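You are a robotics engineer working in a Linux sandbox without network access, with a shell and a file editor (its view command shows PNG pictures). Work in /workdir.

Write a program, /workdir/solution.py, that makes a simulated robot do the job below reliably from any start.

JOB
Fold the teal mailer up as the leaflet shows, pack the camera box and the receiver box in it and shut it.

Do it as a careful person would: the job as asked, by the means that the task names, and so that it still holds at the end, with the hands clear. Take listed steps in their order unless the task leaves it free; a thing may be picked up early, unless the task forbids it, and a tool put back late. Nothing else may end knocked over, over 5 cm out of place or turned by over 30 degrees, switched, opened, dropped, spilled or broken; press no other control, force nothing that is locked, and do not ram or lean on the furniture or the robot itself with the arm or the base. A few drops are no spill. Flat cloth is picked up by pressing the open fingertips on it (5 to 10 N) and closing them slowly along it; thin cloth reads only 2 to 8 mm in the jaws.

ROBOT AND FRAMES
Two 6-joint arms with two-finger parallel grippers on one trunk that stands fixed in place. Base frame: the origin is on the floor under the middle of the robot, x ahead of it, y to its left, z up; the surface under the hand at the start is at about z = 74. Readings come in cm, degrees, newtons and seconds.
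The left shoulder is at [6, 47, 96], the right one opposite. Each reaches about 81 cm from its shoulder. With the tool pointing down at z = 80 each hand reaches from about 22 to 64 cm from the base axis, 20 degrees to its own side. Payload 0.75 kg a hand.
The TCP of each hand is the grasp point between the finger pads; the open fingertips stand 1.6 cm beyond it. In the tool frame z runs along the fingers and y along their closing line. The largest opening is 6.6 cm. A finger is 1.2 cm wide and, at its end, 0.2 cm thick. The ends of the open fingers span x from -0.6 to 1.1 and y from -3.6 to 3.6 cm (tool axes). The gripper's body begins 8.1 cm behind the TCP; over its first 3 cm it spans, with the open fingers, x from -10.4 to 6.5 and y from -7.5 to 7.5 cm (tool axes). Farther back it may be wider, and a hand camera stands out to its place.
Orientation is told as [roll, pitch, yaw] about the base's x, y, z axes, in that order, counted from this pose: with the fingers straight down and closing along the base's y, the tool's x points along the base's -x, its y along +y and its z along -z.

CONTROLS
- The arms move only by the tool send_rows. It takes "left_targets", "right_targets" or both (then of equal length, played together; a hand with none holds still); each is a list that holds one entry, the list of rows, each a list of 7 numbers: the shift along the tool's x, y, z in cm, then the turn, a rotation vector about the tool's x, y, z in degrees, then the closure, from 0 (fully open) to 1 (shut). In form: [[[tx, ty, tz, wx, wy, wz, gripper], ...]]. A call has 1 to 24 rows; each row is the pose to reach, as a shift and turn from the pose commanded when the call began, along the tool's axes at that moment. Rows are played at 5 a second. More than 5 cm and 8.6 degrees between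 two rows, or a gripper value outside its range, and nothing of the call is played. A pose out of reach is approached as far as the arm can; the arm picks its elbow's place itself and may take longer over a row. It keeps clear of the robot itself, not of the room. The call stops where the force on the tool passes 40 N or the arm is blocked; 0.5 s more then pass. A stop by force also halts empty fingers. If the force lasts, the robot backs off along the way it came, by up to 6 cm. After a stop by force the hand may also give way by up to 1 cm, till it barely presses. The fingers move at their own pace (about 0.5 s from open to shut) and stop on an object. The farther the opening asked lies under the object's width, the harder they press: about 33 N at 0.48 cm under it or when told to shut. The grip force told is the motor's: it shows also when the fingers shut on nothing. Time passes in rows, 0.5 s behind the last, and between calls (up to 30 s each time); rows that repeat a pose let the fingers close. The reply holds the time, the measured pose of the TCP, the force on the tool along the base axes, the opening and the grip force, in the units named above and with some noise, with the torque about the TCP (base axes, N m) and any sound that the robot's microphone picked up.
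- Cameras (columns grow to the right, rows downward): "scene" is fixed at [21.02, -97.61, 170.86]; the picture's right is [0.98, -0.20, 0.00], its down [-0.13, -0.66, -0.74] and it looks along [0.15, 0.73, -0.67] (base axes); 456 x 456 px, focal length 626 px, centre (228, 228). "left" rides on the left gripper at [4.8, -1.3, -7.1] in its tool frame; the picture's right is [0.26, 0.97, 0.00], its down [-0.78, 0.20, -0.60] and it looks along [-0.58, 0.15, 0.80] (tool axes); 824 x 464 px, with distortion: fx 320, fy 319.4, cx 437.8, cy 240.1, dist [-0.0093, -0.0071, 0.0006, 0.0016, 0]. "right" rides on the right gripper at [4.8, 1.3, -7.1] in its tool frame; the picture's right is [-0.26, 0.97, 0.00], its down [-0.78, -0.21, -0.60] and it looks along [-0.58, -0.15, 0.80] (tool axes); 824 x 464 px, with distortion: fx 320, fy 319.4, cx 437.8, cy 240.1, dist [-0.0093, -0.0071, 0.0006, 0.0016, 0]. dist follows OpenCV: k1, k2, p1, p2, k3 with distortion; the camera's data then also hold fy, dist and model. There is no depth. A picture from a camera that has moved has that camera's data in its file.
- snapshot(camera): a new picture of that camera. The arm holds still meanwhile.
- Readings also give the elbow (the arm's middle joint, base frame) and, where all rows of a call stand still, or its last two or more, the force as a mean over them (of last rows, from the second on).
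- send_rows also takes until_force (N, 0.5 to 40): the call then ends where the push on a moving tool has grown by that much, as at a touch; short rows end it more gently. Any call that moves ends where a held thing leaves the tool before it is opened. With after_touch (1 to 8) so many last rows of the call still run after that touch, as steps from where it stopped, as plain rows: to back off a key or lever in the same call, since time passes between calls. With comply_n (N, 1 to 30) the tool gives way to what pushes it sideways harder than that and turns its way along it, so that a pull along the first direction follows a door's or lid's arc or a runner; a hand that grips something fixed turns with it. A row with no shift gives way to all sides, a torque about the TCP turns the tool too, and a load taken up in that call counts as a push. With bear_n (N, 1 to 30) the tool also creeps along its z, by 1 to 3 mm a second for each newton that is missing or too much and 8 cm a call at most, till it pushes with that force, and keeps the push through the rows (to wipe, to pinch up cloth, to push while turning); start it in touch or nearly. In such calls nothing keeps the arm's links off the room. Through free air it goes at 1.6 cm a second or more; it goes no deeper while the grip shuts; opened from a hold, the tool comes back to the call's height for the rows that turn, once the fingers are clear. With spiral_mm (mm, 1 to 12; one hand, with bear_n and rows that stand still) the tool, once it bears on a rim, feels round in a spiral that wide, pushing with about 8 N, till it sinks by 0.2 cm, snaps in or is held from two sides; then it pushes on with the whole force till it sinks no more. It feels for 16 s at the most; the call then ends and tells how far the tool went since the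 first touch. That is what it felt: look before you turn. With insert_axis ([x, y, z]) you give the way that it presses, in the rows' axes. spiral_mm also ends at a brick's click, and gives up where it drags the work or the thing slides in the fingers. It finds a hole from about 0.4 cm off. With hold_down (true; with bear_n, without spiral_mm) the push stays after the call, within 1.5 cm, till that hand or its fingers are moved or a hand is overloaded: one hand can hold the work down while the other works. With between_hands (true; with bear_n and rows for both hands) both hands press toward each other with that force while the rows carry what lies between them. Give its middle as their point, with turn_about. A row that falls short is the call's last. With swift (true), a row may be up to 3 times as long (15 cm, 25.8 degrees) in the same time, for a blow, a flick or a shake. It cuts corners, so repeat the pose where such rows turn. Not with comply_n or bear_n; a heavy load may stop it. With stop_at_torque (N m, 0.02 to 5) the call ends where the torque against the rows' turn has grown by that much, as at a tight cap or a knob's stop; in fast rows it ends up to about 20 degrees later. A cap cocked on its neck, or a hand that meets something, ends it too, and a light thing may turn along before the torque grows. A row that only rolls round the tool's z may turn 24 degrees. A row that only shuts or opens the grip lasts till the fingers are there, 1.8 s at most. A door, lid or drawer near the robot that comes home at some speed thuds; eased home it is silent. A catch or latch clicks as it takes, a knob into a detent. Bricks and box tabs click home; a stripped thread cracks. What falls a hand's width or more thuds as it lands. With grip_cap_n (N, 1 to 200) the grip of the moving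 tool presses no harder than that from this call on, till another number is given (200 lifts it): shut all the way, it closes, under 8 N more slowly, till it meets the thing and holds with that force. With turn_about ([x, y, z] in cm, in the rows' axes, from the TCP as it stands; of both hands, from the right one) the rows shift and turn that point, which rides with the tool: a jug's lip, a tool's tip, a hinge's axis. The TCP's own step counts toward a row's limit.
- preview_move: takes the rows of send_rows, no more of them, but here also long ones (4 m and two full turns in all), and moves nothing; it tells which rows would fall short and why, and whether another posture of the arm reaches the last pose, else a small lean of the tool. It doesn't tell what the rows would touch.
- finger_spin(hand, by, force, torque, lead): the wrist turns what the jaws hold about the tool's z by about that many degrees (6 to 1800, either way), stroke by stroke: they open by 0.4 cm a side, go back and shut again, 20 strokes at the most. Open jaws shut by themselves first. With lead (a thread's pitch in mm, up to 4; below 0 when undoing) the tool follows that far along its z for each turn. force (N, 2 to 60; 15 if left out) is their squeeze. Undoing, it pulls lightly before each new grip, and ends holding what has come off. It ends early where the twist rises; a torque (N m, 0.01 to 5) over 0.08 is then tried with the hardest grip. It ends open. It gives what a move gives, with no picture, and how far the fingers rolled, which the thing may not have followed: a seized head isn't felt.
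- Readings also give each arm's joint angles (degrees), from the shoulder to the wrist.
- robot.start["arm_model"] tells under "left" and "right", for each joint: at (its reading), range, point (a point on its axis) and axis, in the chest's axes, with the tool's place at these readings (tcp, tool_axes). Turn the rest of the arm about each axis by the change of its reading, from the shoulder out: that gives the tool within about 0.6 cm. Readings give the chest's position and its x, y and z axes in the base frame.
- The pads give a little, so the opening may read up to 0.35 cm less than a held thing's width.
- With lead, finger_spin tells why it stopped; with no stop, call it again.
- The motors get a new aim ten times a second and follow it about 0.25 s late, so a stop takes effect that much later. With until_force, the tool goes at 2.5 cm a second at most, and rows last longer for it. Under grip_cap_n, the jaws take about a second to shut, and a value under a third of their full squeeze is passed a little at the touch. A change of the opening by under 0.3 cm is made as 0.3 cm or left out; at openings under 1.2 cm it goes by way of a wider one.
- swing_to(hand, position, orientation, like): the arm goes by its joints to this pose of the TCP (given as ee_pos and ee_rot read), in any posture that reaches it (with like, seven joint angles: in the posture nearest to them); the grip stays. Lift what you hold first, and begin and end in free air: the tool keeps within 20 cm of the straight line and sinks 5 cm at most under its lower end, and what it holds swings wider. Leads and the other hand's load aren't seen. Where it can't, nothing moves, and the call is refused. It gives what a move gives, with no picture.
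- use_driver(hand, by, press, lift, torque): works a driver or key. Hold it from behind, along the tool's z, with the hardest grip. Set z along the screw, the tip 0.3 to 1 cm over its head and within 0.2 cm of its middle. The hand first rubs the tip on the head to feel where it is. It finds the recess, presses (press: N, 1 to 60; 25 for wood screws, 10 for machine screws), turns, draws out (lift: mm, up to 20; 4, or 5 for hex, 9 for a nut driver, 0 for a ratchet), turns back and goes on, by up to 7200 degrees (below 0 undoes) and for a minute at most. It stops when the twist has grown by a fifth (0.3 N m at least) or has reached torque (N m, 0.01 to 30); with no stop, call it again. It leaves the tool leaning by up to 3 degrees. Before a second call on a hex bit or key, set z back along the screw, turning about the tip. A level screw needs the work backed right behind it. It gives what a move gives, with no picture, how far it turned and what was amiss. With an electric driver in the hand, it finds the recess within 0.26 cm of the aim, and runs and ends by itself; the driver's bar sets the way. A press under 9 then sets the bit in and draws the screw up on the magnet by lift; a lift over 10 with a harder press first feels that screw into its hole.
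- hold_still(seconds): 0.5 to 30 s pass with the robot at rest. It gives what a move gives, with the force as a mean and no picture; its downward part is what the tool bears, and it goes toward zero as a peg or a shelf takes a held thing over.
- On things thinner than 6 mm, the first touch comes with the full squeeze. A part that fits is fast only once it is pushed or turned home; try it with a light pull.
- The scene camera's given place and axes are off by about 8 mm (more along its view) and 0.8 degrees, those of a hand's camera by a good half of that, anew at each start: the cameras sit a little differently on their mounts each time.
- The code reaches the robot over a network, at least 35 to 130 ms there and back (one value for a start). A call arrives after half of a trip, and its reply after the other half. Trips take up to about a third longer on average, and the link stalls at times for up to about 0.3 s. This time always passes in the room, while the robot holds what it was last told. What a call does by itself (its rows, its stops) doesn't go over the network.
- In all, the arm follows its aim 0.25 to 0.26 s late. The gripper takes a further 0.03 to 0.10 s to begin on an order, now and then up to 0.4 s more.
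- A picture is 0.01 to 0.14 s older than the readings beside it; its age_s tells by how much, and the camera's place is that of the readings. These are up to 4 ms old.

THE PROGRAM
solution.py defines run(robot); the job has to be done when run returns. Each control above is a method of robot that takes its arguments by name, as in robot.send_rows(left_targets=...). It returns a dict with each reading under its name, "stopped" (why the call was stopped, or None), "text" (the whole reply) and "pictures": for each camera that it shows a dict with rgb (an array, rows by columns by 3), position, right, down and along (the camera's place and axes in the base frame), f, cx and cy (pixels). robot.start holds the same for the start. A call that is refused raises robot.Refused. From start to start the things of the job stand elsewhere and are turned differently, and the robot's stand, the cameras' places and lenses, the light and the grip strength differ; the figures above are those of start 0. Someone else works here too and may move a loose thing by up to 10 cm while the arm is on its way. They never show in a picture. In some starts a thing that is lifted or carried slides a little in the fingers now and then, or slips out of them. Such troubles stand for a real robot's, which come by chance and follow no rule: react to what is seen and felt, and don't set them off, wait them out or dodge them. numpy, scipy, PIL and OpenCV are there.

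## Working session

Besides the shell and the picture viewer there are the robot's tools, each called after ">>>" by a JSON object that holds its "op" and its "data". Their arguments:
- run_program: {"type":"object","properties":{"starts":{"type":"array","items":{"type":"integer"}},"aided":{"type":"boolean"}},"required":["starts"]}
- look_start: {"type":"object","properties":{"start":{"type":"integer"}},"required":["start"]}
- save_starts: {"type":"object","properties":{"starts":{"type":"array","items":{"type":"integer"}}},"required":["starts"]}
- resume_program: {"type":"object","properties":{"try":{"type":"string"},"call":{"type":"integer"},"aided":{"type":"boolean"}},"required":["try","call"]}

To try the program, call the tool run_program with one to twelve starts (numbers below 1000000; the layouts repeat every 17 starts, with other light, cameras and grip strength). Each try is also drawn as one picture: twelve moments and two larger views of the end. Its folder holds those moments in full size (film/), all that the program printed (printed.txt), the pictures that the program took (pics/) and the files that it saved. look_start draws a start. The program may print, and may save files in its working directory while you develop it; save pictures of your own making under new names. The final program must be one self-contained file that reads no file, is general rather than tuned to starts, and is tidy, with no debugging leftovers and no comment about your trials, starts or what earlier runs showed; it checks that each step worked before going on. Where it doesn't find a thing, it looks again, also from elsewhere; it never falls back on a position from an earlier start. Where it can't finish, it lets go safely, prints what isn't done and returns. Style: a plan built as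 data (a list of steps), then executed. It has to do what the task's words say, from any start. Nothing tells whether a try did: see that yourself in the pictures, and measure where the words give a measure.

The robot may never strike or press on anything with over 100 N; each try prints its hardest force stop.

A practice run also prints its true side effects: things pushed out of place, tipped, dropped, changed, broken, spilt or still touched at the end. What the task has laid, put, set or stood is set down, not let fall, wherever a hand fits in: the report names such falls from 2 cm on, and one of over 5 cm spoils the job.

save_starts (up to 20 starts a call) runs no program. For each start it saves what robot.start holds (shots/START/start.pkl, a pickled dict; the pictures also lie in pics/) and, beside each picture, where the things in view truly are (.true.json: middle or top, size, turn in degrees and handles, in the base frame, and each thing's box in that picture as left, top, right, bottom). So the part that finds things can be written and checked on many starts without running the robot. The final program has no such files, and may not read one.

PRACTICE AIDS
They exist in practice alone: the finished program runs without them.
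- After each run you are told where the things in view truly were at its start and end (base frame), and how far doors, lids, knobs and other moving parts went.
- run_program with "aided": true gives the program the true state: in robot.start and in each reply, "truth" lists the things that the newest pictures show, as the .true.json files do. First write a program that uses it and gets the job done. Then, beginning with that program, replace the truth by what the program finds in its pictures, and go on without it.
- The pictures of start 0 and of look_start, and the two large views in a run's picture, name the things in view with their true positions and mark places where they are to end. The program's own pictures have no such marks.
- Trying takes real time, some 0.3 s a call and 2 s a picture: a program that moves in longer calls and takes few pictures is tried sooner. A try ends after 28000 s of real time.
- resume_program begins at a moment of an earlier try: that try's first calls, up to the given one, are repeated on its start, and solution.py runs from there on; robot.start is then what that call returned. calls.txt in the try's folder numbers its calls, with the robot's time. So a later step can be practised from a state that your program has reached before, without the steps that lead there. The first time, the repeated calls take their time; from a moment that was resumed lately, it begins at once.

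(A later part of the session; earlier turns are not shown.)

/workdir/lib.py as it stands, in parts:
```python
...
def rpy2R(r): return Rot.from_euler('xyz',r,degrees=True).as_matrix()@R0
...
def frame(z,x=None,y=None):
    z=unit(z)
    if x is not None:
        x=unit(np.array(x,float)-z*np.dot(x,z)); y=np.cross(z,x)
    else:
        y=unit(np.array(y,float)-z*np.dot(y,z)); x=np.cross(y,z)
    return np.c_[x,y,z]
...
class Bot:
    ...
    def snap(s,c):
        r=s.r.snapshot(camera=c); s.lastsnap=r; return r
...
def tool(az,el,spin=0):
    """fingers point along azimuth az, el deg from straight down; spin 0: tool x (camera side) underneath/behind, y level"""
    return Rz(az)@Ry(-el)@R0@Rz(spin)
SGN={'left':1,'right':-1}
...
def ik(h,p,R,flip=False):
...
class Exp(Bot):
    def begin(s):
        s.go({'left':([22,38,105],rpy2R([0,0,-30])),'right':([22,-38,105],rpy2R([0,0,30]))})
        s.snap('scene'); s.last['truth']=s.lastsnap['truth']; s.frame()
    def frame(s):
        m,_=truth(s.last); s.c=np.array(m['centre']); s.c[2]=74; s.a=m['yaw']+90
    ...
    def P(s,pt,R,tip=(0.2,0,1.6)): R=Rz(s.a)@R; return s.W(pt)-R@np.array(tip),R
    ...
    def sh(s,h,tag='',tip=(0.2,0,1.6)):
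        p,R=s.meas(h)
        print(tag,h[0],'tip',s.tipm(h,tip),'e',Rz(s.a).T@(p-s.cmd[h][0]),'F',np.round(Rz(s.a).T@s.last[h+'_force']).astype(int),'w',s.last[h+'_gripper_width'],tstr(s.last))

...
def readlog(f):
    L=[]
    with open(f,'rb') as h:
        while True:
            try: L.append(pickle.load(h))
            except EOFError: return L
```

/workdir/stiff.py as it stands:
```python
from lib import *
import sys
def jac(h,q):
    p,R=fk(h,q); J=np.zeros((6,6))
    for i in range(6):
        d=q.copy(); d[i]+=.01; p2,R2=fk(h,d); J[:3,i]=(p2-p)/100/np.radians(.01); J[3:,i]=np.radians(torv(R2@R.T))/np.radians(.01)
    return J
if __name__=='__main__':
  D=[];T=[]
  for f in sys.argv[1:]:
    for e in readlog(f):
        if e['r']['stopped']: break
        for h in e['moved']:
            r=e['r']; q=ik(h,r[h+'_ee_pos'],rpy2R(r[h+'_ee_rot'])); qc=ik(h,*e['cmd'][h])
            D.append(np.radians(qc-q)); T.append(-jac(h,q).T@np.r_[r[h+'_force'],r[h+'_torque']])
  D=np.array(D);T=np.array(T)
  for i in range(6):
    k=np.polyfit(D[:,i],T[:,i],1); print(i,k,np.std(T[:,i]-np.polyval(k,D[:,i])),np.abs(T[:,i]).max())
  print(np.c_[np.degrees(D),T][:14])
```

```bash
cd /workdir; cat > st2.py <<'E'
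from stiff import *
D=[];T=[];Q=[];H=[];FF=[]
for f in ['runs/010_start13','runs/011_start13','runs/012_start13']:
    for e in readlog(f+'/log.pkl'):
        if e['r']['stopped']: break
        for h in SGN:
            r=e['r']; q=ik(h,r[h+'_ee_pos'],rpy2R(r[h+'_ee_rot'])); qc=ik(h,*e['cmd'][h])
            if h not in e['moved']: continue
            F=r.get(h+'_mean force',r[h+'_force'])
            D.append(np.radians(qc-q)); T.append(-jac(h,q).T@np.r_[F,r[h+'_torque']]); Q.append(q);H.append(h); FF.append(np.r_[F,r[h+'_torque']])
D=np.array(D);T=np.array(T);Q=np.array(Q);FF=np.array(FF)
import itertools
for i in range(6):
    A=np.c_[D,np.ones(len(D))]; k=np.linalg.lstsq(A,T[:,i],rcond=None)[0]; print(i,k,np.std(T[:,i]-A@k))
from PIL import Image, ImageDraw
im=Image.new('RGB',(1500,500),'white'); d=ImageDraw.Draw(im)
for i in range(6):
    ox,oy=250+500*(i%3),125+250*(i//3); sx=230/np.abs(D[:,i]).max(); sy=115/np.abs(T[:,i]).max()
    d.line([ox-240,oy,ox+240,oy],'gray'); d.line([ox,oy-120,ox,oy+120],'gray'); d.text((ox-240,oy-120),'j%d max dq %.2f deg, max T %.2f'%(i,np.degrees(np.abs(D[:,i]).max()),np.abs(T[:,i]).max()),'black')
    for a,b,h in zip(D[:,i],T[:,i],H): d.ellipse([ox+a*sx-2,oy-b*sy-2,ox+a*sx+2,oy-b*sy+2],'red' if h=='left' else 'blue')
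im.save('pics/m.png')
E
python3 st2.py
```

```text
0 [56.05 -1.17 -4.8  -5.05  0.21 -8.06 -0.07] 0.28930385655599455
1 [ -6.11 145.42 103.29   4.92 -62.39  19.02   0.88] 1.0766822600330295
2 [ 16.56   9.97 168.43 -15.06  53.11  18.08   0.04] 0.8582485940803452
3 [ 8.04  0.87 -4.22  2.17  5.86 -3.09  0.01] 0.11812568132211342
4 [ 33.05 -33.4   43.17  -5.86  56.35  -8.47  -0.09] 0.4957437357014692
5 [-2.79  0.48 -1.4   7.26 -0.56  7.5  -0.02] 0.054211186181803164
```

View /workdir/pics/m.png

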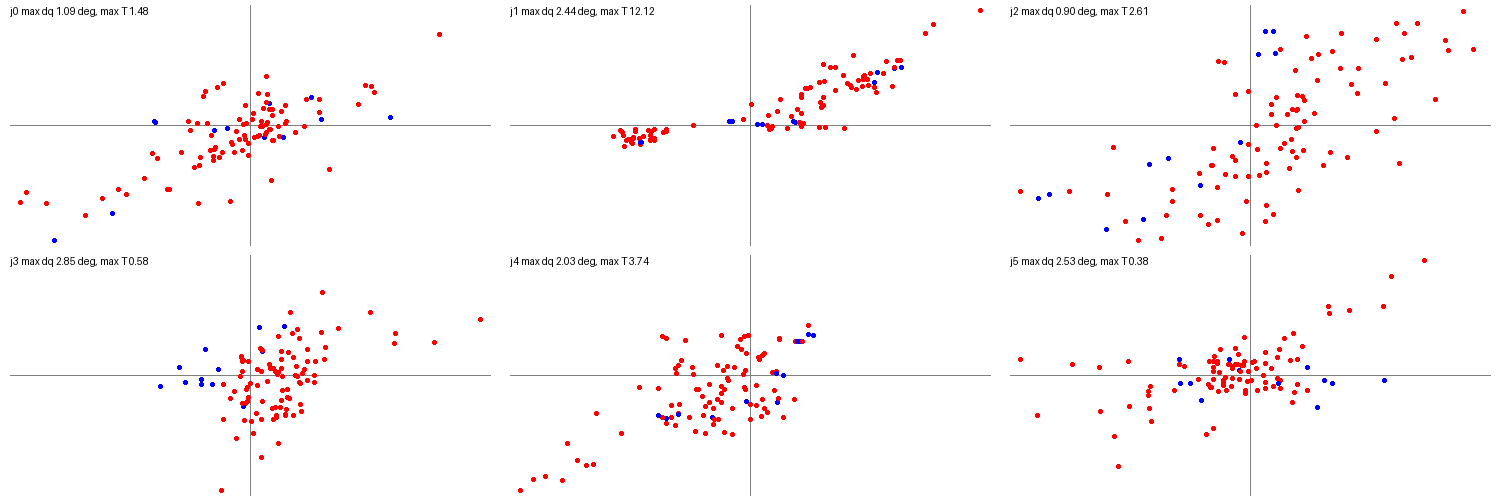

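```bash
cd /workdir && ls && cat lib.py
```

```text
__pycache__
geo0.py
lib.py
mont.py
pics
runs
shots
solution.py
st2.py
start0
stiff.py
vis.py
import numpy as np, time, json, pickle
from scipy.spatial.transform import Rotation as Rot, Slerp
np.set_printoptions(precision=2,suppress=True,linewidth=200)
R0=np.diag([-1.,1,-1])
def rpy2R(r): return Rot.from_euler('xyz',r,degrees=True).as_matrix()@R0
def R2rpy(R): return Rot.from_matrix(R@R0).as_euler('xyz',degrees=True)
def rv(v): return Rot.from_rotvec(v,degrees=True).as_matrix()
def torv(R): return Rot.from_matrix(R).as_rotvec(degrees=True)
def Rz(a): return rv([0,0,a])
def Ry(a): return rv([0,a,0])
def Rx(a): return rv([a,0,0])
def unit(v): v=np.array(v,float); return v/np.linalg.norm(v)
def frame(z,x=None,y=None):
    z=unit(z)
    if x is not None:
        x=unit(np.array(x,float)-z*np.dot(x,z)); y=np.cross(z,x)
    else:
        y=unit(np.array(y,float)-z*np.dot(y,z)); x=np.cross(y,z)
    return np.c_[x,y,z]
KNOWN={'stops so far','stopped','text','clock','chest position','chest axes','truth','pictures'}|{h+'_'+k for h in ('left','right') for k in ('ee_pos','ee_rot','force','mean force','torque','gripper_width','finger_force','joint angles','elbow')}
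class Short(Exception): pass
class Bot:
    def __init__(s,robot):
        s.r=robot; s.last=robot.start; s.cmd={}; s.g={}
        for h in ('left','right'):
            s.cmd[h]=s.meas(h); s.g[h]=0.0
    def meas(s,h): return np.array(s.last[h+'_ee_pos'],float),rpy2R(s.last[h+'_ee_rot'])
    def rows(s,h,ps):
        p0,Rr=s.cmd[h]
        return [[*map(float,Rr.T@(p-p0)),*map(float,torv(Rr.T@R)),float(g)] for p,R,g in ps]
    def send(s,paths,**kw):
        a={h+'_targets':[s.rows(h,ps)] for h,ps in paths.items()}
        s.last=s.r.send_rows(**a,**kw)
        for k,v in s.last.items():
            if k not in KNOWN and 'allow a turn' not in k and v:
                print('   NOTE',k,':',str(v)[:200])
                if 'out of reach' in k: raise Short(k)
        for h,ps in paths.items():
            s.cmd[h]=(ps[-1][0],ps[-1][1]); s.g[h]=ps[-1][2]
            if s.last['stopped']: s.cmd[h]=s.meas(h)
        with open('log.pkl','ab') as f: pickle.dump(dict(cmd=dict(s.cmd),g=dict(s.g),kw=kw,moved=list(paths),r={k:v for k,v in s.last.items() if k not in ('pictures','text')}),f)
        return s.last
    def go(s,goals,step=3.,turn=7.,hold=0,**kw):
        G={}; n=1
        for h,t in goals.items():
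            p=s.cmd[h][0] if t[0] is None else np.array(t[0],float)
            R=s.cmd[h][1] if len(t)<2 or t[1] is None else t[1]
            g=s.g[h] if len(t)<3 or t[2] is None else t[2]
            G[h]=(p,R,g)
            n=max(n,int(np.ceil(max(np.linalg.norm(p-s.cmd[h][0])/step,np.linalg.norm(torv(s.cmd[h][1].T@R))/turn))))
        P={}
        for h,(p,R,g) in G.items():
            p0,Rr=s.cmd[h]; w=torv(Rr.T@R)
            P[h]=[(p0+(p-p0)*k/n,Rr@rv(w*k/n),g) for k in range(1,n+1)]+[(p,R,g)]*hold
        return s.play(P,**kw)
    def play(s,P,**kw):
        n=len(next(iter(P.values())))
        for i in range(0,n,24):
            r=s.send({h:v[i:i+24] for h,v in P.items()},**kw)
            if r['stopped']: print('STOP',r['stopped']); break
        return r
    def snap(s,c):
        r=s.r.snapshot(camera=c); s.lastsnap=r; return r
    def show(s,h,tag=''):
        p,R=s.meas(h); c=s.cmd[h]
        print(tag,h[0],'p',p,'e',p-c[0],'re %.1f'%np.linalg.norm(torv(R@c[1].T)),'F',np.round(s.last[h+'_force']).astype(int),'w',s.last[h+'_gripper_width'],tstr(s.last))
SH={'left outer wall':'Lo','left wall top':'Lt','left inner wall':'Li','right outer wall':'Ro','right wall top':'Rt','right inner wall':'Ri','left front ear':'LFe','right front ear':'RFe','left back ear':'LBe','right back ear':'RBe','front wall':'F','back wall':'B','lid':'Lid','tuck flap':'T','left lid wing':'Lw','right lid wing':'Rw'}
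def truth(r):
    A={}; m=None
    for t in r.get('truth',[]):
        n=t['name']
        if n=='teal mailer': m=t
        elif 'now' in t: A[SH[n[12:]]]=t['now']
    return m,A
def tstr(r,allk=False):
    m,A=truth(r)
    s='' if m is None else 'M%s y%g t%g '%(m['centre'],m['yaw']+90,m['tilt'])
    return s+' '.join('%s=%.0f'%(k,A[k]) for k in SH.values() if k in A and (allk or abs(A[k])>=0.5))
def tool(az,el,spin=0):
    """fingers point along azimuth az, el deg from straight down; spin 0: tool x (camera side) underneath/behind, y level"""
    return Rz(az)@Ry(-el)@R0@Rz(spin)
SGN={'left':1,'right':-1}
LIM=np.array([[-175,175],[-104,70],[2,178],[-175,175],[-105,126],[-175,175]],float)
L1,A1,L2,L3=30.594,11.31,30.0,20.0
T0=np.array([[0,0,1.],[0,1,0],[-1,0,0]])
def fk(h,q,full=False):
    s=SGN[h]; S=np.array([6,47*s,96.]); W=Rz(-s*q[0])
    E=S+W@Ry(q[1]+A1)@np.array([0,0,L1]); Rf=W@Ry(q[1]+q[2]-90); C=E+Rf@np.array([L2,0,0])
    R=Rf@Rx(-s*q[3])@Ry(q[4])@Rx(-s*q[5])@T0
    if full: return S,E,C,C+L3*R[:,2],R
    return C+L3*R[:,2],R
def ik(h,p,R,flip=False):
    s=SGN[h]; d=np.asarray(p,float)-L3*R[:,2]-np.array([6,47*s,96.])
    hd=np.degrees(np.arctan2(d[1],d[0])); r=np.hypot(d[0],d[1]); D=np.linalg.norm(d)
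    if D>L1+L2: return None
    a=np.degrees(np.arccos((L1*L1+D*D-L2*L2)/(2*L1*D))); e=np.degrees(np.arccos((L1*L1+L2*L2-D*D)/(2*L1*L2)))
    q1=np.degrees(np.arctan2(r,d[2]))-a-A1; q2=180-e+A1
    M=(Rz(hd)@Ry(q1+q2-90)).T@R@T0.T
    u,v,w=Rot.from_matrix(M).as_euler('XYX',degrees=True)
    if flip: u,v,w=(u+360)%360-180,-v,(w+360)%360-180
    return np.array([-s*hd,q1,q2,-s*u,v,-s*w])
def qof(r,h): q=r[h+'_joint angles']; return np.array(q[:2]+q[3:])
class Exp(Bot):
    def begin(s):
        s.go({'left':([22,38,105],rpy2R([0,0,-30])),'right':([22,-38,105],rpy2R([0,0,30]))})
        s.snap('scene'); s.last['truth']=s.lastsnap['truth']; s.frame()
    def frame(s):
        m,_=truth(s.last); s.c=np.array(m['centre']); s.c[2]=74; s.a=m['yaw']+90
    def W(s,p): return s.c+Rz(s.a)@np.array(p,float)
    def P(s,pt,R,tip=(0.2,0,1.6)): R=Rz(s.a)@R; return s.W(pt)-R@np.array(tip),R
    def tipm(s,h,tip=(0.2,0,1.6)):
        p,R=s.meas(h); return Rz(s.a).T@(p+R@np.array(tip)-s.c)
    def sh(s,h,tag='',tip=(0.2,0,1.6)):
        p,R=s.meas(h)
        print(tag,h[0],'tip',s.tipm(h,tip),'e',Rz(s.a).T@(p-s.cmd[h][0]),'F',np.round(Rz(s.a).T@s.last[h+'_force']).astype(int),'w',s.last[h+'_gripper_width'],tstr(s.last))

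    def drag(s,x,y,a=0,Y=13,X=0,depth=.3):
        s.frame(); T={'left':tool(-70,30),'right':tool(70,30)}
        s.go({h:(*s.P((X,Y*SGN[h],6),T[h]),1) for h in SGN})
        s.go({h:s.P((X,Y*SGN[h],-depth),T[h]) for h in SGN},step=1,hold=1)
        c0,a0=s.c.copy(),s.a; n=int(max(np.hypot(x-c0[0],y-c0[1])/.7,abs(a-a0)/2.5))+2; P={h:[] for h in SGN}
        for k in range(1,n+1):
            s.c=c0+(np.array([x,y,74])-c0)*k/n; s.a=a0+(a-a0)*k/n
            for h in SGN: P[h].append((*s.P((X,Y*SGN[h],-depth),T[h]),1))
        s.play(P)
        for h in SGN: s.sh(h,'dragged')
        s.go({h:s.P((X,Y*SGN[h],8),T[h]) for h in SGN},step=1.5); s.frame(); print('after drag',tstr(s.last))

def readlog(f):
    L=[]
    with open(f,'rb') as h:
        while True:
            try: L.append(pickle.load(h))
            except EOFError: return L
```

```bash
cd /workdir && cat vis.py && cat solution.py && cat mont.py && ls runs shots/13 shots/13/pics
```

```text
import numpy as np, cv2, json
from PIL import Image
from lib import *
def load(f):
    d=json.load(open(f+'.json')); d['rgb']=np.array(Image.open(f+'.png').convert('RGB')); return d
def camR(p): return np.c_[p['right'],p['down'],p['along']]
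def proj(p,P,R=None,t=None):
    R=camR(p) if R is None else R; t=np.array(p['position']) if t is None else t
    q=(np.asarray(P,float)-t)@R; z=np.maximum(q[...,2],1e-3); x=q[...,0]/z; y=q[...,1]/z
    if 'dist' in p:
        k1,k2,p1,p2,k3=p['dist']; r=np.minimum(x*x+y*y,4); f=1+k1*r+k2*r*r+k3*r**3
        x,y=x*f+2*p1*x*y+p2*(r+2*x*x),y*f+p1*(r+2*y*y)+2*p2*x*y
    return np.stack([p['f']*x+p['cx']-.5,p.get('fy',p['f'])*y+p['cy']-.5],-1)
def rect(p,c,a,xr=(-15,32),yr=(-26,26),ppc=20,R=None,t=None,z=74.15):
    X,Y=np.meshgrid(np.arange(xr[1],xr[0],-1/ppc),np.arange(yr[1],yr[0],-1/ppc),indexing='ij')
    P=np.stack([X,Y,0*X],-1)@Rz(a).T+[c[0],c[1],z]
    uv=proj(p,P,R,t).astype(np.float32)
    return cv2.remap(p['rgb'],uv[...,0],uv[...,1],cv2.INTER_CUBIC)
def arc(cx,cy,r,a0,a1,n): return [(cx+r*np.cos(np.radians(a)),cy+r*np.sin(np.radians(a))) for a in np.linspace(a0,a1,n)]
HALF=[(-10.9,0)]+arc(-11.9,0,1,22,90,4)+[(-11.9,8.95),(-11.7,9.0),(-11.55,11.7),(-10.25,14.15),(-6.3,14.15),(-6.03,13.6),(-5.97,9.3),(-5.8,9.3),(-5.8,15.63),(-5.33,15.63),(-5.33,16.3),(-5.13,22.43),
      (5.13,22.43),(5.33,16.3),(5.33,15.63),(5.8,15.63),(5.8,9.3),(5.97,9.3),(6.03,13.6),(6.3,14.15),(10.25,14.15),(11.55,11.7),(11.7,9),(11.95,8.95),(12.1,8.2),(12.6,9.75),(13.55,11.15),(15.05,12.5),(16.8,13.55),(20.4,13.55),(22.15,8.25),(23,8.2),(23,7.7)]+arc(26.55,5.7,2,90,0,5)+[(28.55,0)]
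OUT=np.array(HALF+[(x,-y) for x,y in HALF[-2:0:-1]])
def samples(poly,step=0.6,margin=0.3):
    P=[];T=[]
    for a,b in zip(poly,np.roll(poly,-1,0)):
        L=np.linalg.norm(b-a)
        if L<2*margin+.1: continue
        n=max(1,int((L-2*margin)/step)+1)
        for s in (np.linspace(margin,L-margin,n) if n>1 else [L/2]): P.append(a+(b-a)*s/L); T.append((b-a)/L)
    P=np.array(P);T=np.array(T); return P,np.c_[-T[:,1],T[:,0]]
def chans(p):
    f=cv2.GaussianBlur(p['rgb'].astype(np.float32),(0,0),0.7)
    return f[...,1]-f[...,0],f.mean(2),f
def samp(im,uv): return cv2.remap(im,uv[...,0].astype(np.float32),uv[...,1].astype(np.float32),cv2.INTER_LINEAR,borderValue=0)
def fitcam(p,P,N,R,t,ranges=(40,25,12,6,3,3,3),sp=2.,sr=6.):
    """camera pose (R,t) in the model frame from teal/table edges at P with outward normals N"""
    T,V,_=chans(p); Ri,ti=R.copy(),t.copy(); H,Wd=T.shape
    for k in ranges:
        uv=proj(p,P,R,t); tg=proj(p,P+0.05*np.cross(N,[0,0,1]),R,t)-uv; n=np.c_[-tg[:,1],tg[:,0]]; n/=np.linalg.norm(n,axis=1)[:,None]+1e-9
        n*=np.sign(((proj(p,P+0.05*N,R,t)-uv)*n).sum(1))[:,None]
        s=np.arange(-k-6,k+6.1,.5); L=uv[:,None]+n[:,None]*s[None,:,None]; t_=samp(T,L); v=samp(V,L)
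        g=(t_[:,10:-14]-t_[:,14:-10]); ins=t_[:,6:-18]; outv=v[:,24:]; outt=t_[:,24:]; inv=v[:,6:-18]
        ok=(ins>0.3*inv)&(ins>20)&(outt<0.2*outv)&(outv>0.9*inv)
        sc=np.where(ok,g,0); j=np.argmax(sc*np.exp(-.5*(s[12:-12]/k)**2),1); i=np.arange(len(P))
        j=np.clip(j,1,g.shape[1]-2); a,b,c=g[i,j-1],g[i,j],g[i,j+1]; d=s[12:-12][j]+.5*np.clip(.5*(a-c)/np.minimum(a-2*b+c,-1e-3),-1,1)
        good=(sc[i,j]>8)&(((P-t)@R)[:,2]>1); tgt=uv+n*d[:,None]
        for it in range(4):
            r0=((proj(p,P,R,t)-tgt)*n).sum(1); J=np.zeros((len(P),6))
            for m in range(6):
                e=np.zeros(6); e[m]=.01; J[:,m]=(((proj(p,P,rv(e[3:])@R,t+e[:3])-tgt)*n).sum(1)-r0)/.01
            w=good/(1+(r0/(0.25*k))**2)/(max(1,k/4))**2
            Pw=np.diag([1/sp**2]*3+[1/sr**2]*3); x0=np.r_[t-ti,torv(R@Ri.T)]
            A=J.T@(J*w[:,None])+Pw; dx=-np.linalg.solve(A,J.T@(w*r0)+Pw@x0); t=t+dx[:3]; R=rv(dx[3:])@R
    return R,t,dict(n=int(good.sum()),rms=float(np.sqrt(np.median(r0[good]**2))) if good.any() else 9,good=good,r=r0,tgt=tgt,sd=np.sqrt(np.diag(np.linalg.inv(A))))
def flat_model():
    P,N=samples(OUT); return np.c_[P,np.full(len(P),.15)],np.c_[N,np.zeros(len(N))]
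def tomodel(p,c,a): return Rz(a).T@camR(p),Rz(a).T@(np.array(p['position'])-[c[0],c[1],74])
import sys,os
sys.path.insert(0,'/workdir')
from lib import *
def run(robot):
    b=Exp(robot); b.begin(); P=b.P
    b.drag(37,6)
    b.go({'right':([25,-30,95],rpy2R([0,0,30]))})
    Y=5
    A=lambda: truth(b.last)[1].get('F',-1)
    def up():
        p,R=b.cmd['left']
        b.go({'left':(p+[0,0,3],R)},step=1); b.go({'left':(None,None,0)},grip_cap_n=200)
    for lean0,depth,dw,gap in ((-4,.9,1.2,.6),(-6,.9,1.2,.6),(-5,1.4,1.5,.6),(-5,.9,1.6,1.0)):
        b.frame()
        Rb=tool(-90,0,0); sg=np.sign(Rb[0,1])
        def pose(z,lean,w): return (*P((-11.9-gap+3.3+w/2,Y,z+.3),Ry(lean)@Rb,(0.2,sg*w/2,1.6)),1-w/6.6)
        b.go({'left':pose(3,lean0,6.6)})
        b.go({'left':pose(-depth,lean0,6.6)},step=1,hold=1); o='dn F%d '%b.last['left_force'][2]
        w=6.6-dw
        b.go({'left':pose(-depth,lean0,w)},hold=4)
        for lean in (-2,0,3,6,10):
            o+='w%.1f g%.0f '%(b.last['left_gripper_width'],b.last['left_finger_force'])
            b.go({'left':pose(-depth,lean,w)},turn=.7); o+='| %d: F%d a%.0f '%(lean,b.last['left_force'][2],A())
        print((lean0,depth,dw,gap),o,truth(b.last)[0]['centre'])
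        b.go({'left':pose(-depth,0,w)},turn=2); up()
    b.drag(38.5,6)
    Rr=tool(90,35,0)
    b.go({'right':(*P((0,-4,6),Rr),1)})
    b.go({'right':P((0,-4,-1.2),Rr)},step=1,hold=2); b.sh('right')
    for lean,depth,push,jaw,side,yaw in ((-10,.5,.6,1,0,0),(-10,.5,.6,0,0,0),(-10,.3,1.,0,0,0),(-10,.5,1.,1,0,0),(-10,.5,.8,1,10,8),(-10,.5,.8,1,10,-8),(0,.5,.8,1,0,0)):
        b.frame(); Y=6
        Rb=Rz(yaw)@tool(-90,side,0); sg=np.sign(Rb[0,1]); R=Ry(lean if lean else -5)@Rb
        w0=6.6
        def pose(x,z,w): return (*P((x,Y,z),R,(0.2,-sg*w/2,1.6)),1-w/6.6)
        b.go({'left':pose(-12.5,3,6.6)})
        b.go({'left':pose(-12.5,-depth,6.6)},step=1,hold=1); o='dn F%d '%b.last['left_force'][2]
        w=6.6-2*(push+.6) if jaw else 6.6
        b.go({'left':pose(-11.9+push,-depth,w)},step=.3,hold=3); o+='push F%s x%.2f '%(np.round(b.last['left_force']),b.tipm('left',(0.2,-sg*w/2,1.6))[0])
        for z in (0.3,.8,1.5):
            b.go({'left':pose(-11.9+push+z*z/12,z,w)},step=.2); o+='| z%.1f a%.0f '%(b.tipm('left',(0.2,-sg*w/2,1.6))[2],A())
        print((lean,depth,push,jaw,side,yaw),o,truth(b.last)[0]['centre'])
        b.go({'left':pose(-13,2,w)})
#!/usr/bin/env python3
"""mont.py out cols scale files... (file:x0,y0,x1,y1 crops)"""
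import sys
from PIL import Image, ImageDraw
out,cols,sc=sys.argv[1],int(sys.argv[2]),float(sys.argv[3])
ims=[]
for f in sys.argv[4:]:
    crop=None
    if ':' in f: f,c=f.split(':'); crop=tuple(map(int,c.split(',')))
    im=Image.open(f).convert('RGB')
    if crop: im=im.crop(crop)
    im=im.resize((int(im.width*sc),int(im.height*sc)),Image.LANCZOS)
    ImageDraw.Draw(im).text((3,3),f.split('/')[-1][:-4],fill=(255,0,0))
    ims.append(im)
w=max(i.width for i in ims); h=max(i.height for i in ims)
M=Image.new('RGB',(w*cols,h*((len(ims)+cols-1)//cols)))
for k,i in enumerate(ims): M.paste(i,(w*(k%cols),h*(k//cols)))
M.save('/workdir/pics/'+out+'.png')
runs:
002_start13
003_start13
004_start13
005_start13
006_start7
007_start13
008_start13
009_start13
010_start13
011_start13
012_start13

shots/13:
pics
start.pkl

shots/13/pics:
000_left.json
000_left.png
000_left.true.json
000_right.json
000_right.png
000_right.true.json
000_scene.json
000_scene.png
000_scene.true.json
```

View /workdir/start0/pics/000_scene.png

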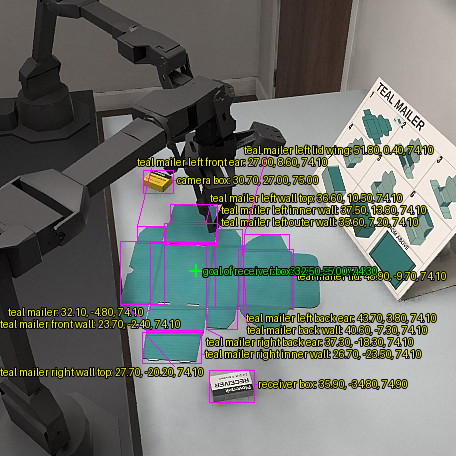

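```bash
cd /workdir && cat shots/13/pics/000_scene.true.json | head -c 5000; ls runs/006_start7 runs/006_start7/film runs/006_start7/pics; ls pics
```

```text
{"time_s": 0.0, "things": [{"name": "teal mailer", "centre": [33.6, 6.8, 74.1], "size": [18.6, 11.3, 0.3], "yaw": -89.0, "tilt": 0, "foot_top_z": [74.0, 74.3], "box": [172, 221, 249, 277]}, {"name": "camera box", "centre": [37.5, 40.2, 75.0], "size": [5.8, 4.6, 2.0], "yaw": 51.0, "tilt": 0, "foot_top_z": [74.0, 76.0], "box": [98, 190, 122, 207]}, {"name": "teal mailer inside", "top": [34.0, 6.8, 74.3], "size": [14.2, 8.6], "yaw": -89.0}, {"name": "receiver box", "centre": [38.2, -22.7, 74.9], "size": [7.2, 4.2, 1.9], "yaw": 99.0, "tilt": 0, "foot_top_z": [74.0, 75.9], "box": [301, 267, 331, 289]}, {"name": "teal mailer left wall top", "centre": [33.3, 22.8, 74.1], "moves": "turns", "axis": [1.0, 0.02, 0.0], "pivot": [33.3, 22.5, 74.1], "now": 0.0, "shut_open": [90.0, 0.0], "box": [150, 214, 167, 249]}, {"name": "teal mailer left inner wall", "centre": [33.2, 26.2, 74.1], "handles": [[33.2, 28.6, 74.1]], "moves": "turns", "axis": [1.0, 0.02, 0.0], "pivot": [33.3, 23.1, 74.1], "now": 0.0, "shut_open": [90.0, 0.0], "box": [131, 208, 165, 248]}, {"name": "teal mailer left outer wall", "centre": [33.4, 19.3, 74.1], "moves": "turns", "axis": [1.0, 0.02, 0.0], "pivot": [33.4, 16.2, 74.1], "now": -0.0, "shut_open": [90.0, 0.0], "box": [151, 213, 188, 258]}, {"name": "teal mailer left back ear", "centre": [42.1, 18.5, 74.1], "handles": [[41.6, 20.4, 74.1]], "moves": "turns", "axis": [1.0, 0.02, 0.0], "pivot": [42.3, 16.0, 74.1], "now": 0.0, "shut_open": [90.0, 0.0], "box": [173, 200, 197, 221]}, {"name": "teal mailer right front ear", "centre": [25.2, -4.8, 74.1], "handles": [[25.6, -6.8, 74.1]], "moves": "turns", "axis":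 [-1.0, -0.02, 0.0], "pivot": [24.9, -2.3, 74.1], "now": -0.0, "shut_open": [90.0, 0.0], "box": [225, 285, 249, 306]}, {"name": "teal mailer right outer wall", "centre": [33.8, -5.7, 74.1], "moves": "turns", "axis": [-1.0, -0.02, 0.0], "pivot": [33.8, -2.5, 74.1], "now": -0.0, "shut_open": [90.0, 0.0]}, {"name": "teal mailer right wall top", "centre": [33.9, -9.2, 74.1], "moves": "turns", "axis": [-1.0, -0.02, 0.0], "pivot": [33.9, -8.8, 74.1], "now": 0.0, "shut_open": [90.0, 0.0]}, {"name": "teal mailer left front ear", "centre": [24.7, 18.2, 74.1], "handles": [[25.1, 20.1, 74.1]], "moves": "turns", "axis": [1.0, 0.02, 0.0], "pivot": [24.6, 15.7, 74.1], "now": -0.0, "shut_open": [90.0, 0.0], "box": [149, 253, 172, 279]}, {"name": "teal mailer right inner wall", "centre": [34.0, -12.6, 74.1], "handles": [[34.0, -14.9, 74.1]], "moves": "turns", "axis": [-1.0, -0.02, 0.0], "pivot": [33.9, -9.5, 74.1], "now": 0.0, "shut_open": [90.0, 0.0], "box": [272, 256, 292, 273]}, {"name": "teal mailer front wall", "centre": [24.8, 6.7, 74.1], "moves": "turns", "axis": [-0.02, 1.0, 0.0], "pivot": [28.0, 6.7, 74.1], "now": 0.0, "shut_open": [90.0, 0.0], "box": [164, 259, 232, 305]}, {"name": "teal mailer right back ear", "centre": [42.5, -4.5, 74.1], "handles": [[42.1, -6.5, 74.1]], "moves": "turns", "axis": [-1.0, -0.02, 0.0], "pivot": [42.6, -2.0, 74.1], "now": 0.0, "shut_open": [90.0, 0.0], "box": [248, 226, 261, 247]}, {"name": "teal mailer left lid wing", "centre": [50.9, 17.7, 74.1], "handles": [[52.0, 20.0, 74.1]], "moves": "turns", "axis": [1.0, 0.02, 0.0], "pivot": [50.7, 15.3, 74.1], "now": 0.0, "shut_open": [90.0, 0.0], "box": [190, 170, 213, 202]}]}runs/006_start7:
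calls.txt
film
film.png
pics
printed.txt
solution.py

runs/006_start7/film:
00_0s.png
01_3s.png
02_3s.png
03_9s.png
04_14s.png
05_21s.png
06_21s.png
07_26s.png
08_33s.png
09_38s.png
10_38s.png
11_42s.png

runs/006_start7/pics:
000_left.json
000_left.png
000_right.json
000_right.png
000_scene.json
000_scene.png
002_scene.json
002_scene.png
018_left.json
018_left.png
026_left.json
026_left.png
hands.png
leaf.png
m.png
m2.png
s0.png
scenes_a.png
```

```bash
cd /workdir && cat > solution.py <<'EOF'
import sys,os
sys.path.insert(0,'/workdir')
from lib import *
def run(robot):
    b=Exp(robot); b.begin(); P=b.P
    Rr=tool(70,30,0)
    b.go({'right':(*P((0,-3,6),Rr),1)})
    b.go({'right':P((0,-3,-1.2),Rr)},step=1,hold=2); b.sh('right'); b.frame()
    R=tool(-90,25,-90); tip=(0.2,3.3,1.6)
    print(R@np.array(tip))
    def go(Y,z,tag='',R=R,step=.4,hold=1,show=True):
        b.go({'left':(*P((0,Y,z),R,tip),0)},step=step,hold=hold)
        if show: b.sh('left',tag,tip)
    go(23.6,4,step=3); go(23.6,-.5,'down'); go(22.4,-.5); go(20.9,-.5,'push')
    for th in (5,10,20,30):
        r=6.45-1.5; t=np.radians(th); go(16+r*np.cos(t),-.1+6.45*np.sin(t),'arc%d'%th,step=.25)
    go(24,3.2,'release',step=1)
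    b.r.hold_still(seconds=3); go(24,3.2,'later')
    go(23.6,-.5,'down'); go(22.4,-.5); go(20.9,-.5,'push')
    for th in (5,10,20,30,40,50):
        r=6.45-1.5; t=np.radians(th); go(16+r*np.cos(t),-.1+(6.45 if th<35 else 5.8)*np.sin(t),'arc%d'%th,step=.25)
    go(24,5,'release',step=1)
    R2=tool(-90,45,-90)
    go(24,.6,'under',R=R2,step=1)
    for Y,z in ((20,.6),(18,1.5),(16,3),(14,3.5),(12,4),(10,4.5),(8,4.5),(6,4.5)):
        go(Y,z,'at',R=R2,step=1); go(min(24,Y+6),z,'  rel',R=R2,step=1.5)
    b.snap('scene')
EOF
```

```text
(no output)
```

>>> {"op": "run_program", "data": {"starts": [13], "aided": true}}

```text
start 13: the program ran to its end; ended at 84 s after 43 calls; force stops 2, the hardest at 43 N; side effects: parcel is still touched; picture: runs/013_start13/film.png
truly, at the start (base frame, cm): teal mailer middle [33.6, 6.8, 74.1], turned -89.0 degrees; camera box middle [37.5, 40.2, 75.0], turned 51.0 degrees; teal mailer inside top [34.0, 6.8, 74.3], turned -89.0 degrees; receiver box middle [38.2, -22.7, 74.9], turned 99.0 degrees; teal mailer left wall top middle [33.3, 22.8, 74.1], turned to 0.0 degrees (shut 90.0, open 0.0); teal mailer left inner wall middle [33.2, 26.2, 74.1], turned to 0.0 degrees (shut 90.0, open 0.0); teal mailer left outer wall middle [33.4, 19.3, 74.1], turned to -0.0 degrees (shut 90.0, open 0.0); teal mailer left back ear middle [42.1, 18.5, 74.1], turned to 0.0 degrees (shut 90.0, open 0.0); teal mailer right front ear middle [25.2, -4.8, 74.1], turned to -0.0 degrees (shut 90.0, open 0.0); teal mailer right outer wall middle [33.8, -5.7, 74.1], turned to -0.0 degrees (shut 90.0, open 0.0); teal mailer right wall top middle [33.9, -9.2, 74.1], turned to 0.0 degrees (shut 90.0, open 0.0); teal mailer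 left front ear middle [24.7, 18.2, 74.1], turned to -0.0 degrees (shut 90.0, open 0.0); teal mailer right inner wall middle [34.0, -12.6, 74.1], turned to 0.0 degrees (shut 90.0, open 0.0); teal mailer front wall middle [24.8, 6.7, 74.1], turned to 0.0 degrees (shut 90.0, open 0.0); teal mailer right back ear middle [42.5, -4.5, 74.1], turned to 0.0 degrees (shut 90.0, open 0.0); teal mailer left lid wing middle [50.9, 17.7, 74.1], turned to 0.0 degrees (shut 90.0, open 0.0)
truly, at the end (base frame, cm): teal mailer middle [34.4, 6.1, 74.1], turned -87.0 degrees; camera box middle [37.5, 40.2, 75.0], turned 51.0 degrees; teal mailer inside top [34.8, 6.1, 74.3], turned -87.0 degrees; receiver box middle [38.2, -22.7, 74.9], turned 99.0 degrees; teal mailer left outer wall middle [33.8, 18.6, 74.2], turned to 0.1 degrees (shut 90.0, open 0.0); teal mailer left wall top middle [33.7, 22.0, 74.2], turned to 0.6 degrees (shut 90.0, open 0.0); teal mailer front wall middle [25.6, 5.6, 74.2], turned to 0.1 degrees (shut 90.0, open 0.0); teal mailer back wall middle [43.2, 6.5, 74.1], turned to -0.0 degrees (shut 90.0, open 0.0); teal mailer right outer wall middle [35.0, -6.4, 74.1], turned to 0.0 degrees (shut 90.0, open 0.0); teal mailer left inner wall middle [33.5, 25.5, 74.2], turned to 0.5 degrees (shut 90.0, open 0.0); teal mailer left back ear middle [42.5, 18.0, 74.2], turned to 0.2 degrees (shut 90.0, open 0.0); teal mailer left front ear middle [25.2, 17.1, 74.2], turned to 0.1 degrees (shut 90.0, open 0.0); teal mailer right front ear middle [26.3, -5.8, 74.2], turned to 0.0 degrees (shut 90.0, open 0.0); teal mailer right back ear middle [43.6, -5.0, 74.2], turned to 0.0 degrees (shut 90.0, open 0.0); teal mailer right wall top middle [35.2, -9.9, 74.1], turned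 to 0.0 degrees (shut 90.0, open 0.0); teal mailer right inner wall middle [35.3, -13.3, 74.1], turned to -0.0 degrees (shut 90.0, open 0.0)
truly, parts that move: teal mailer left wall top turns from 90 (shut) to 0 (open) degrees: 0 at the start, 0 to 0.6 on the way, 0.6 at the end; teal mailer left inner wall turns from 90 (shut) to 0 (open) degrees: 0 at the start, 0 to 0.6 on the way, 0.5 at the end; teal mailer left outer wall turns from 90 (shut) to 0 (open) degrees: -0 at the start, -0 to 0.3 on the way, 0.1 at the end; teal mailer left back ear turns from 90 (shut) to 0 (open) degrees: 0 at the start, 0 to 0.2 on the way, 0.2 at the end; teal mailer right front ear turns from 90 (shut) to 0 (open) degrees: -0 at the start, -0 to -0 on the way, 0 at the end; teal mailer right outer wall turns from 90 (shut) to 0 (open) degrees: -0 at the start, -0 to -0 on the way, 0 at the end; teal mailer right wall top turns from 90 (shut) to 0 (open) degrees: 0 at the start, 0 to 0 on the way, 0 at the end; teal mailer left front ear turns from 90 (shut) to 0 (open) degrees: -0 at the start, -0 to 0.1 on the way, 0.1 at the end
.6 M[34.4, 6.1, 74.1] y3 t0 Lt=1 Li=1
arc10 l tip [-0.33 21.19  0.51] e [-0.33  0.28 -0.53] F [ 1  0 -5] w 6.6 M[34.4, 6.1, 74.1] y3 t0 Lt=1 Li=1
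arc20 l tip [-0.41 20.91  1.56] e [-0.4   0.23 -0.57] F [-1  0 -6] w 6.6 M[34.4, 6.1, 74.1] y3 t0 Lt=1 Li=1
arc30 l tip [-0.4  20.68  2.5 ] e [-0.39  0.36 -0.65] F [-1  1 -6] w 6.6 M[34.4, 6.1, 74.1] y3 t0 Lt=1 Li=1
arc40 l tip [-0.46 20.15  3.03] e [-0.45  0.33 -0.62] F [ 0  0 -5] w 6.6 M[34.4, 6.1, 74.1] y3 t0 Lt=1 Li=1
arc50 l tip [-0.45 19.54  3.7 ] e [-0.44  0.33 -0.67] F [ 0  1 -5] w 6.6 M[34.4, 6.1, 74.1] y3 t0 Lt=1 Li=1
release l tip [-0.22 23.92  4.58] e [-0.24 -0.09 -0.42] F [ 5 -2 -5] w 6.6 M[34.4, 6.1, 74.1] y3 t0 Lt=1 Li=1
under l tip [ 0.22 23.91  0.8 ] e [ 0.16 -0.09  0.21] F [-1  0  3] w 6.6 M[34.4, 6.1, 74.1] y3 t0 Lt=1 Li=1
at l tip [-0.33 20.14  0.65] e [-0.38  0.15  0.06] F [-2  2  2] w 6.6 M[34.4, 6.1, 74.1] y3 t0 Lt=1 Li=1
  rel l tip [ 0.17 24.06  0.55] e [ 0.12  0.06 -0.04] F [ 2 -1 -1] w 6.6 M[34.4, 6.1, 74.1] y3 t0 Lt=1 Li=0
at l tip [-0.43 18.37  0.93] e [-0.42  0.36 -0.57] F [-1  1 -4] w 6.6 M[34.4, 6.1, 74.1] y3 t0 Lt=1 Li=0
  rel l tip [-0.03 23.93  1.06] e [-0.04 -0.07 -0.44] F [ 3 -1 -6] w 6.6 M[34.4, 6.1, 74.1] y3 t0 Lt=1 Li=0
at l tip [-0.54 16.36  2.48] e [-0.53  0.33 -0.53] F [ 1  0 -4] w 6.6 M[34.4, 6.1, 74.1] y3 t0 Lt=1 Li=0
  rel l tip [-0.09 21.96  2.69] e [-0.1  -0.05 -0.31] F [ 4 -2 -6] w 6.6 M[34.4, 6.1, 74.1] y3 t0 Lt=1 Li=0
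at l tip [-0.28 14.08  3.52] e [-0.33  0.08  0.03] F [-3  2  2] w 6.6 M[34.4, 6.1, 74.1] y3 t0 Lt=1 Li=0
  rel l tip [-0.11 19.81  3.09] e [-0.12 -0.2  -0.41] F [ 5 -2 -6] w 6.6 M[34.4, 6.1, 74.1] y3 t0 Lt=1 Li=0
at l tip [-0.35 12.21  4.01] e [-0.4   0.2   0.01] F [-4  2  3] w 6.6 M[34.4, 6.1, 74.1] y3 t0 Lt=1 Li=0
  rel l tip [-0.17 17.87  3.5 ] e [-0.18 -0.15 -0.5 ] F [ 4 -2 -6] w 6.6 M[34.4, 6.1, 74.1] y3 t0 Lt=1 Li=0
at l tip [-0.27 10.24  4.57] e [-0.32  0.24  0.07] F [-3  3  3] w 6.6 M[34.4, 6.1, 74.1] y3 t0 Lt=1 Li=0
  rel l tip [-0.02 15.93  4.09] e [-0.03 -0.09 -0.41] F [ 4 -3 -6] w 6.6 M[34.4, 6.1, 74.1] y3 t0 Lt=1 Li=0
at l tip [-0.36  8.16  4.55] e [-0.42  0.15  0.05] F [-4  3  2] w 6.6 M[34.4, 6.1, 74.1] y3 t0 Lt=1 Li=0
  rel l tip [-0.05 13.94  3.97] e [-0.05 -0.08 -0.53] F [ 5 -3 -5] w 6.6 M[34.4, 6.1, 74.1] y3 t0 Lt=1 Li=0
at l tip [-0.32  6.26  4.51] e [-0.37  0.25  0.01] F [-3  3  3] w 6.6 M[34.4, 6.1, 74.1] y3 t0 Lt=1 Li=0
  rel l tip [-0.19 12.01  4.02] e [-0.19 -0.02 -0.48] F [ 5 -3 -5] w 6.6 M[34.4, 6.1, 74.1] y3 t0 Lt=1 Li=0
```

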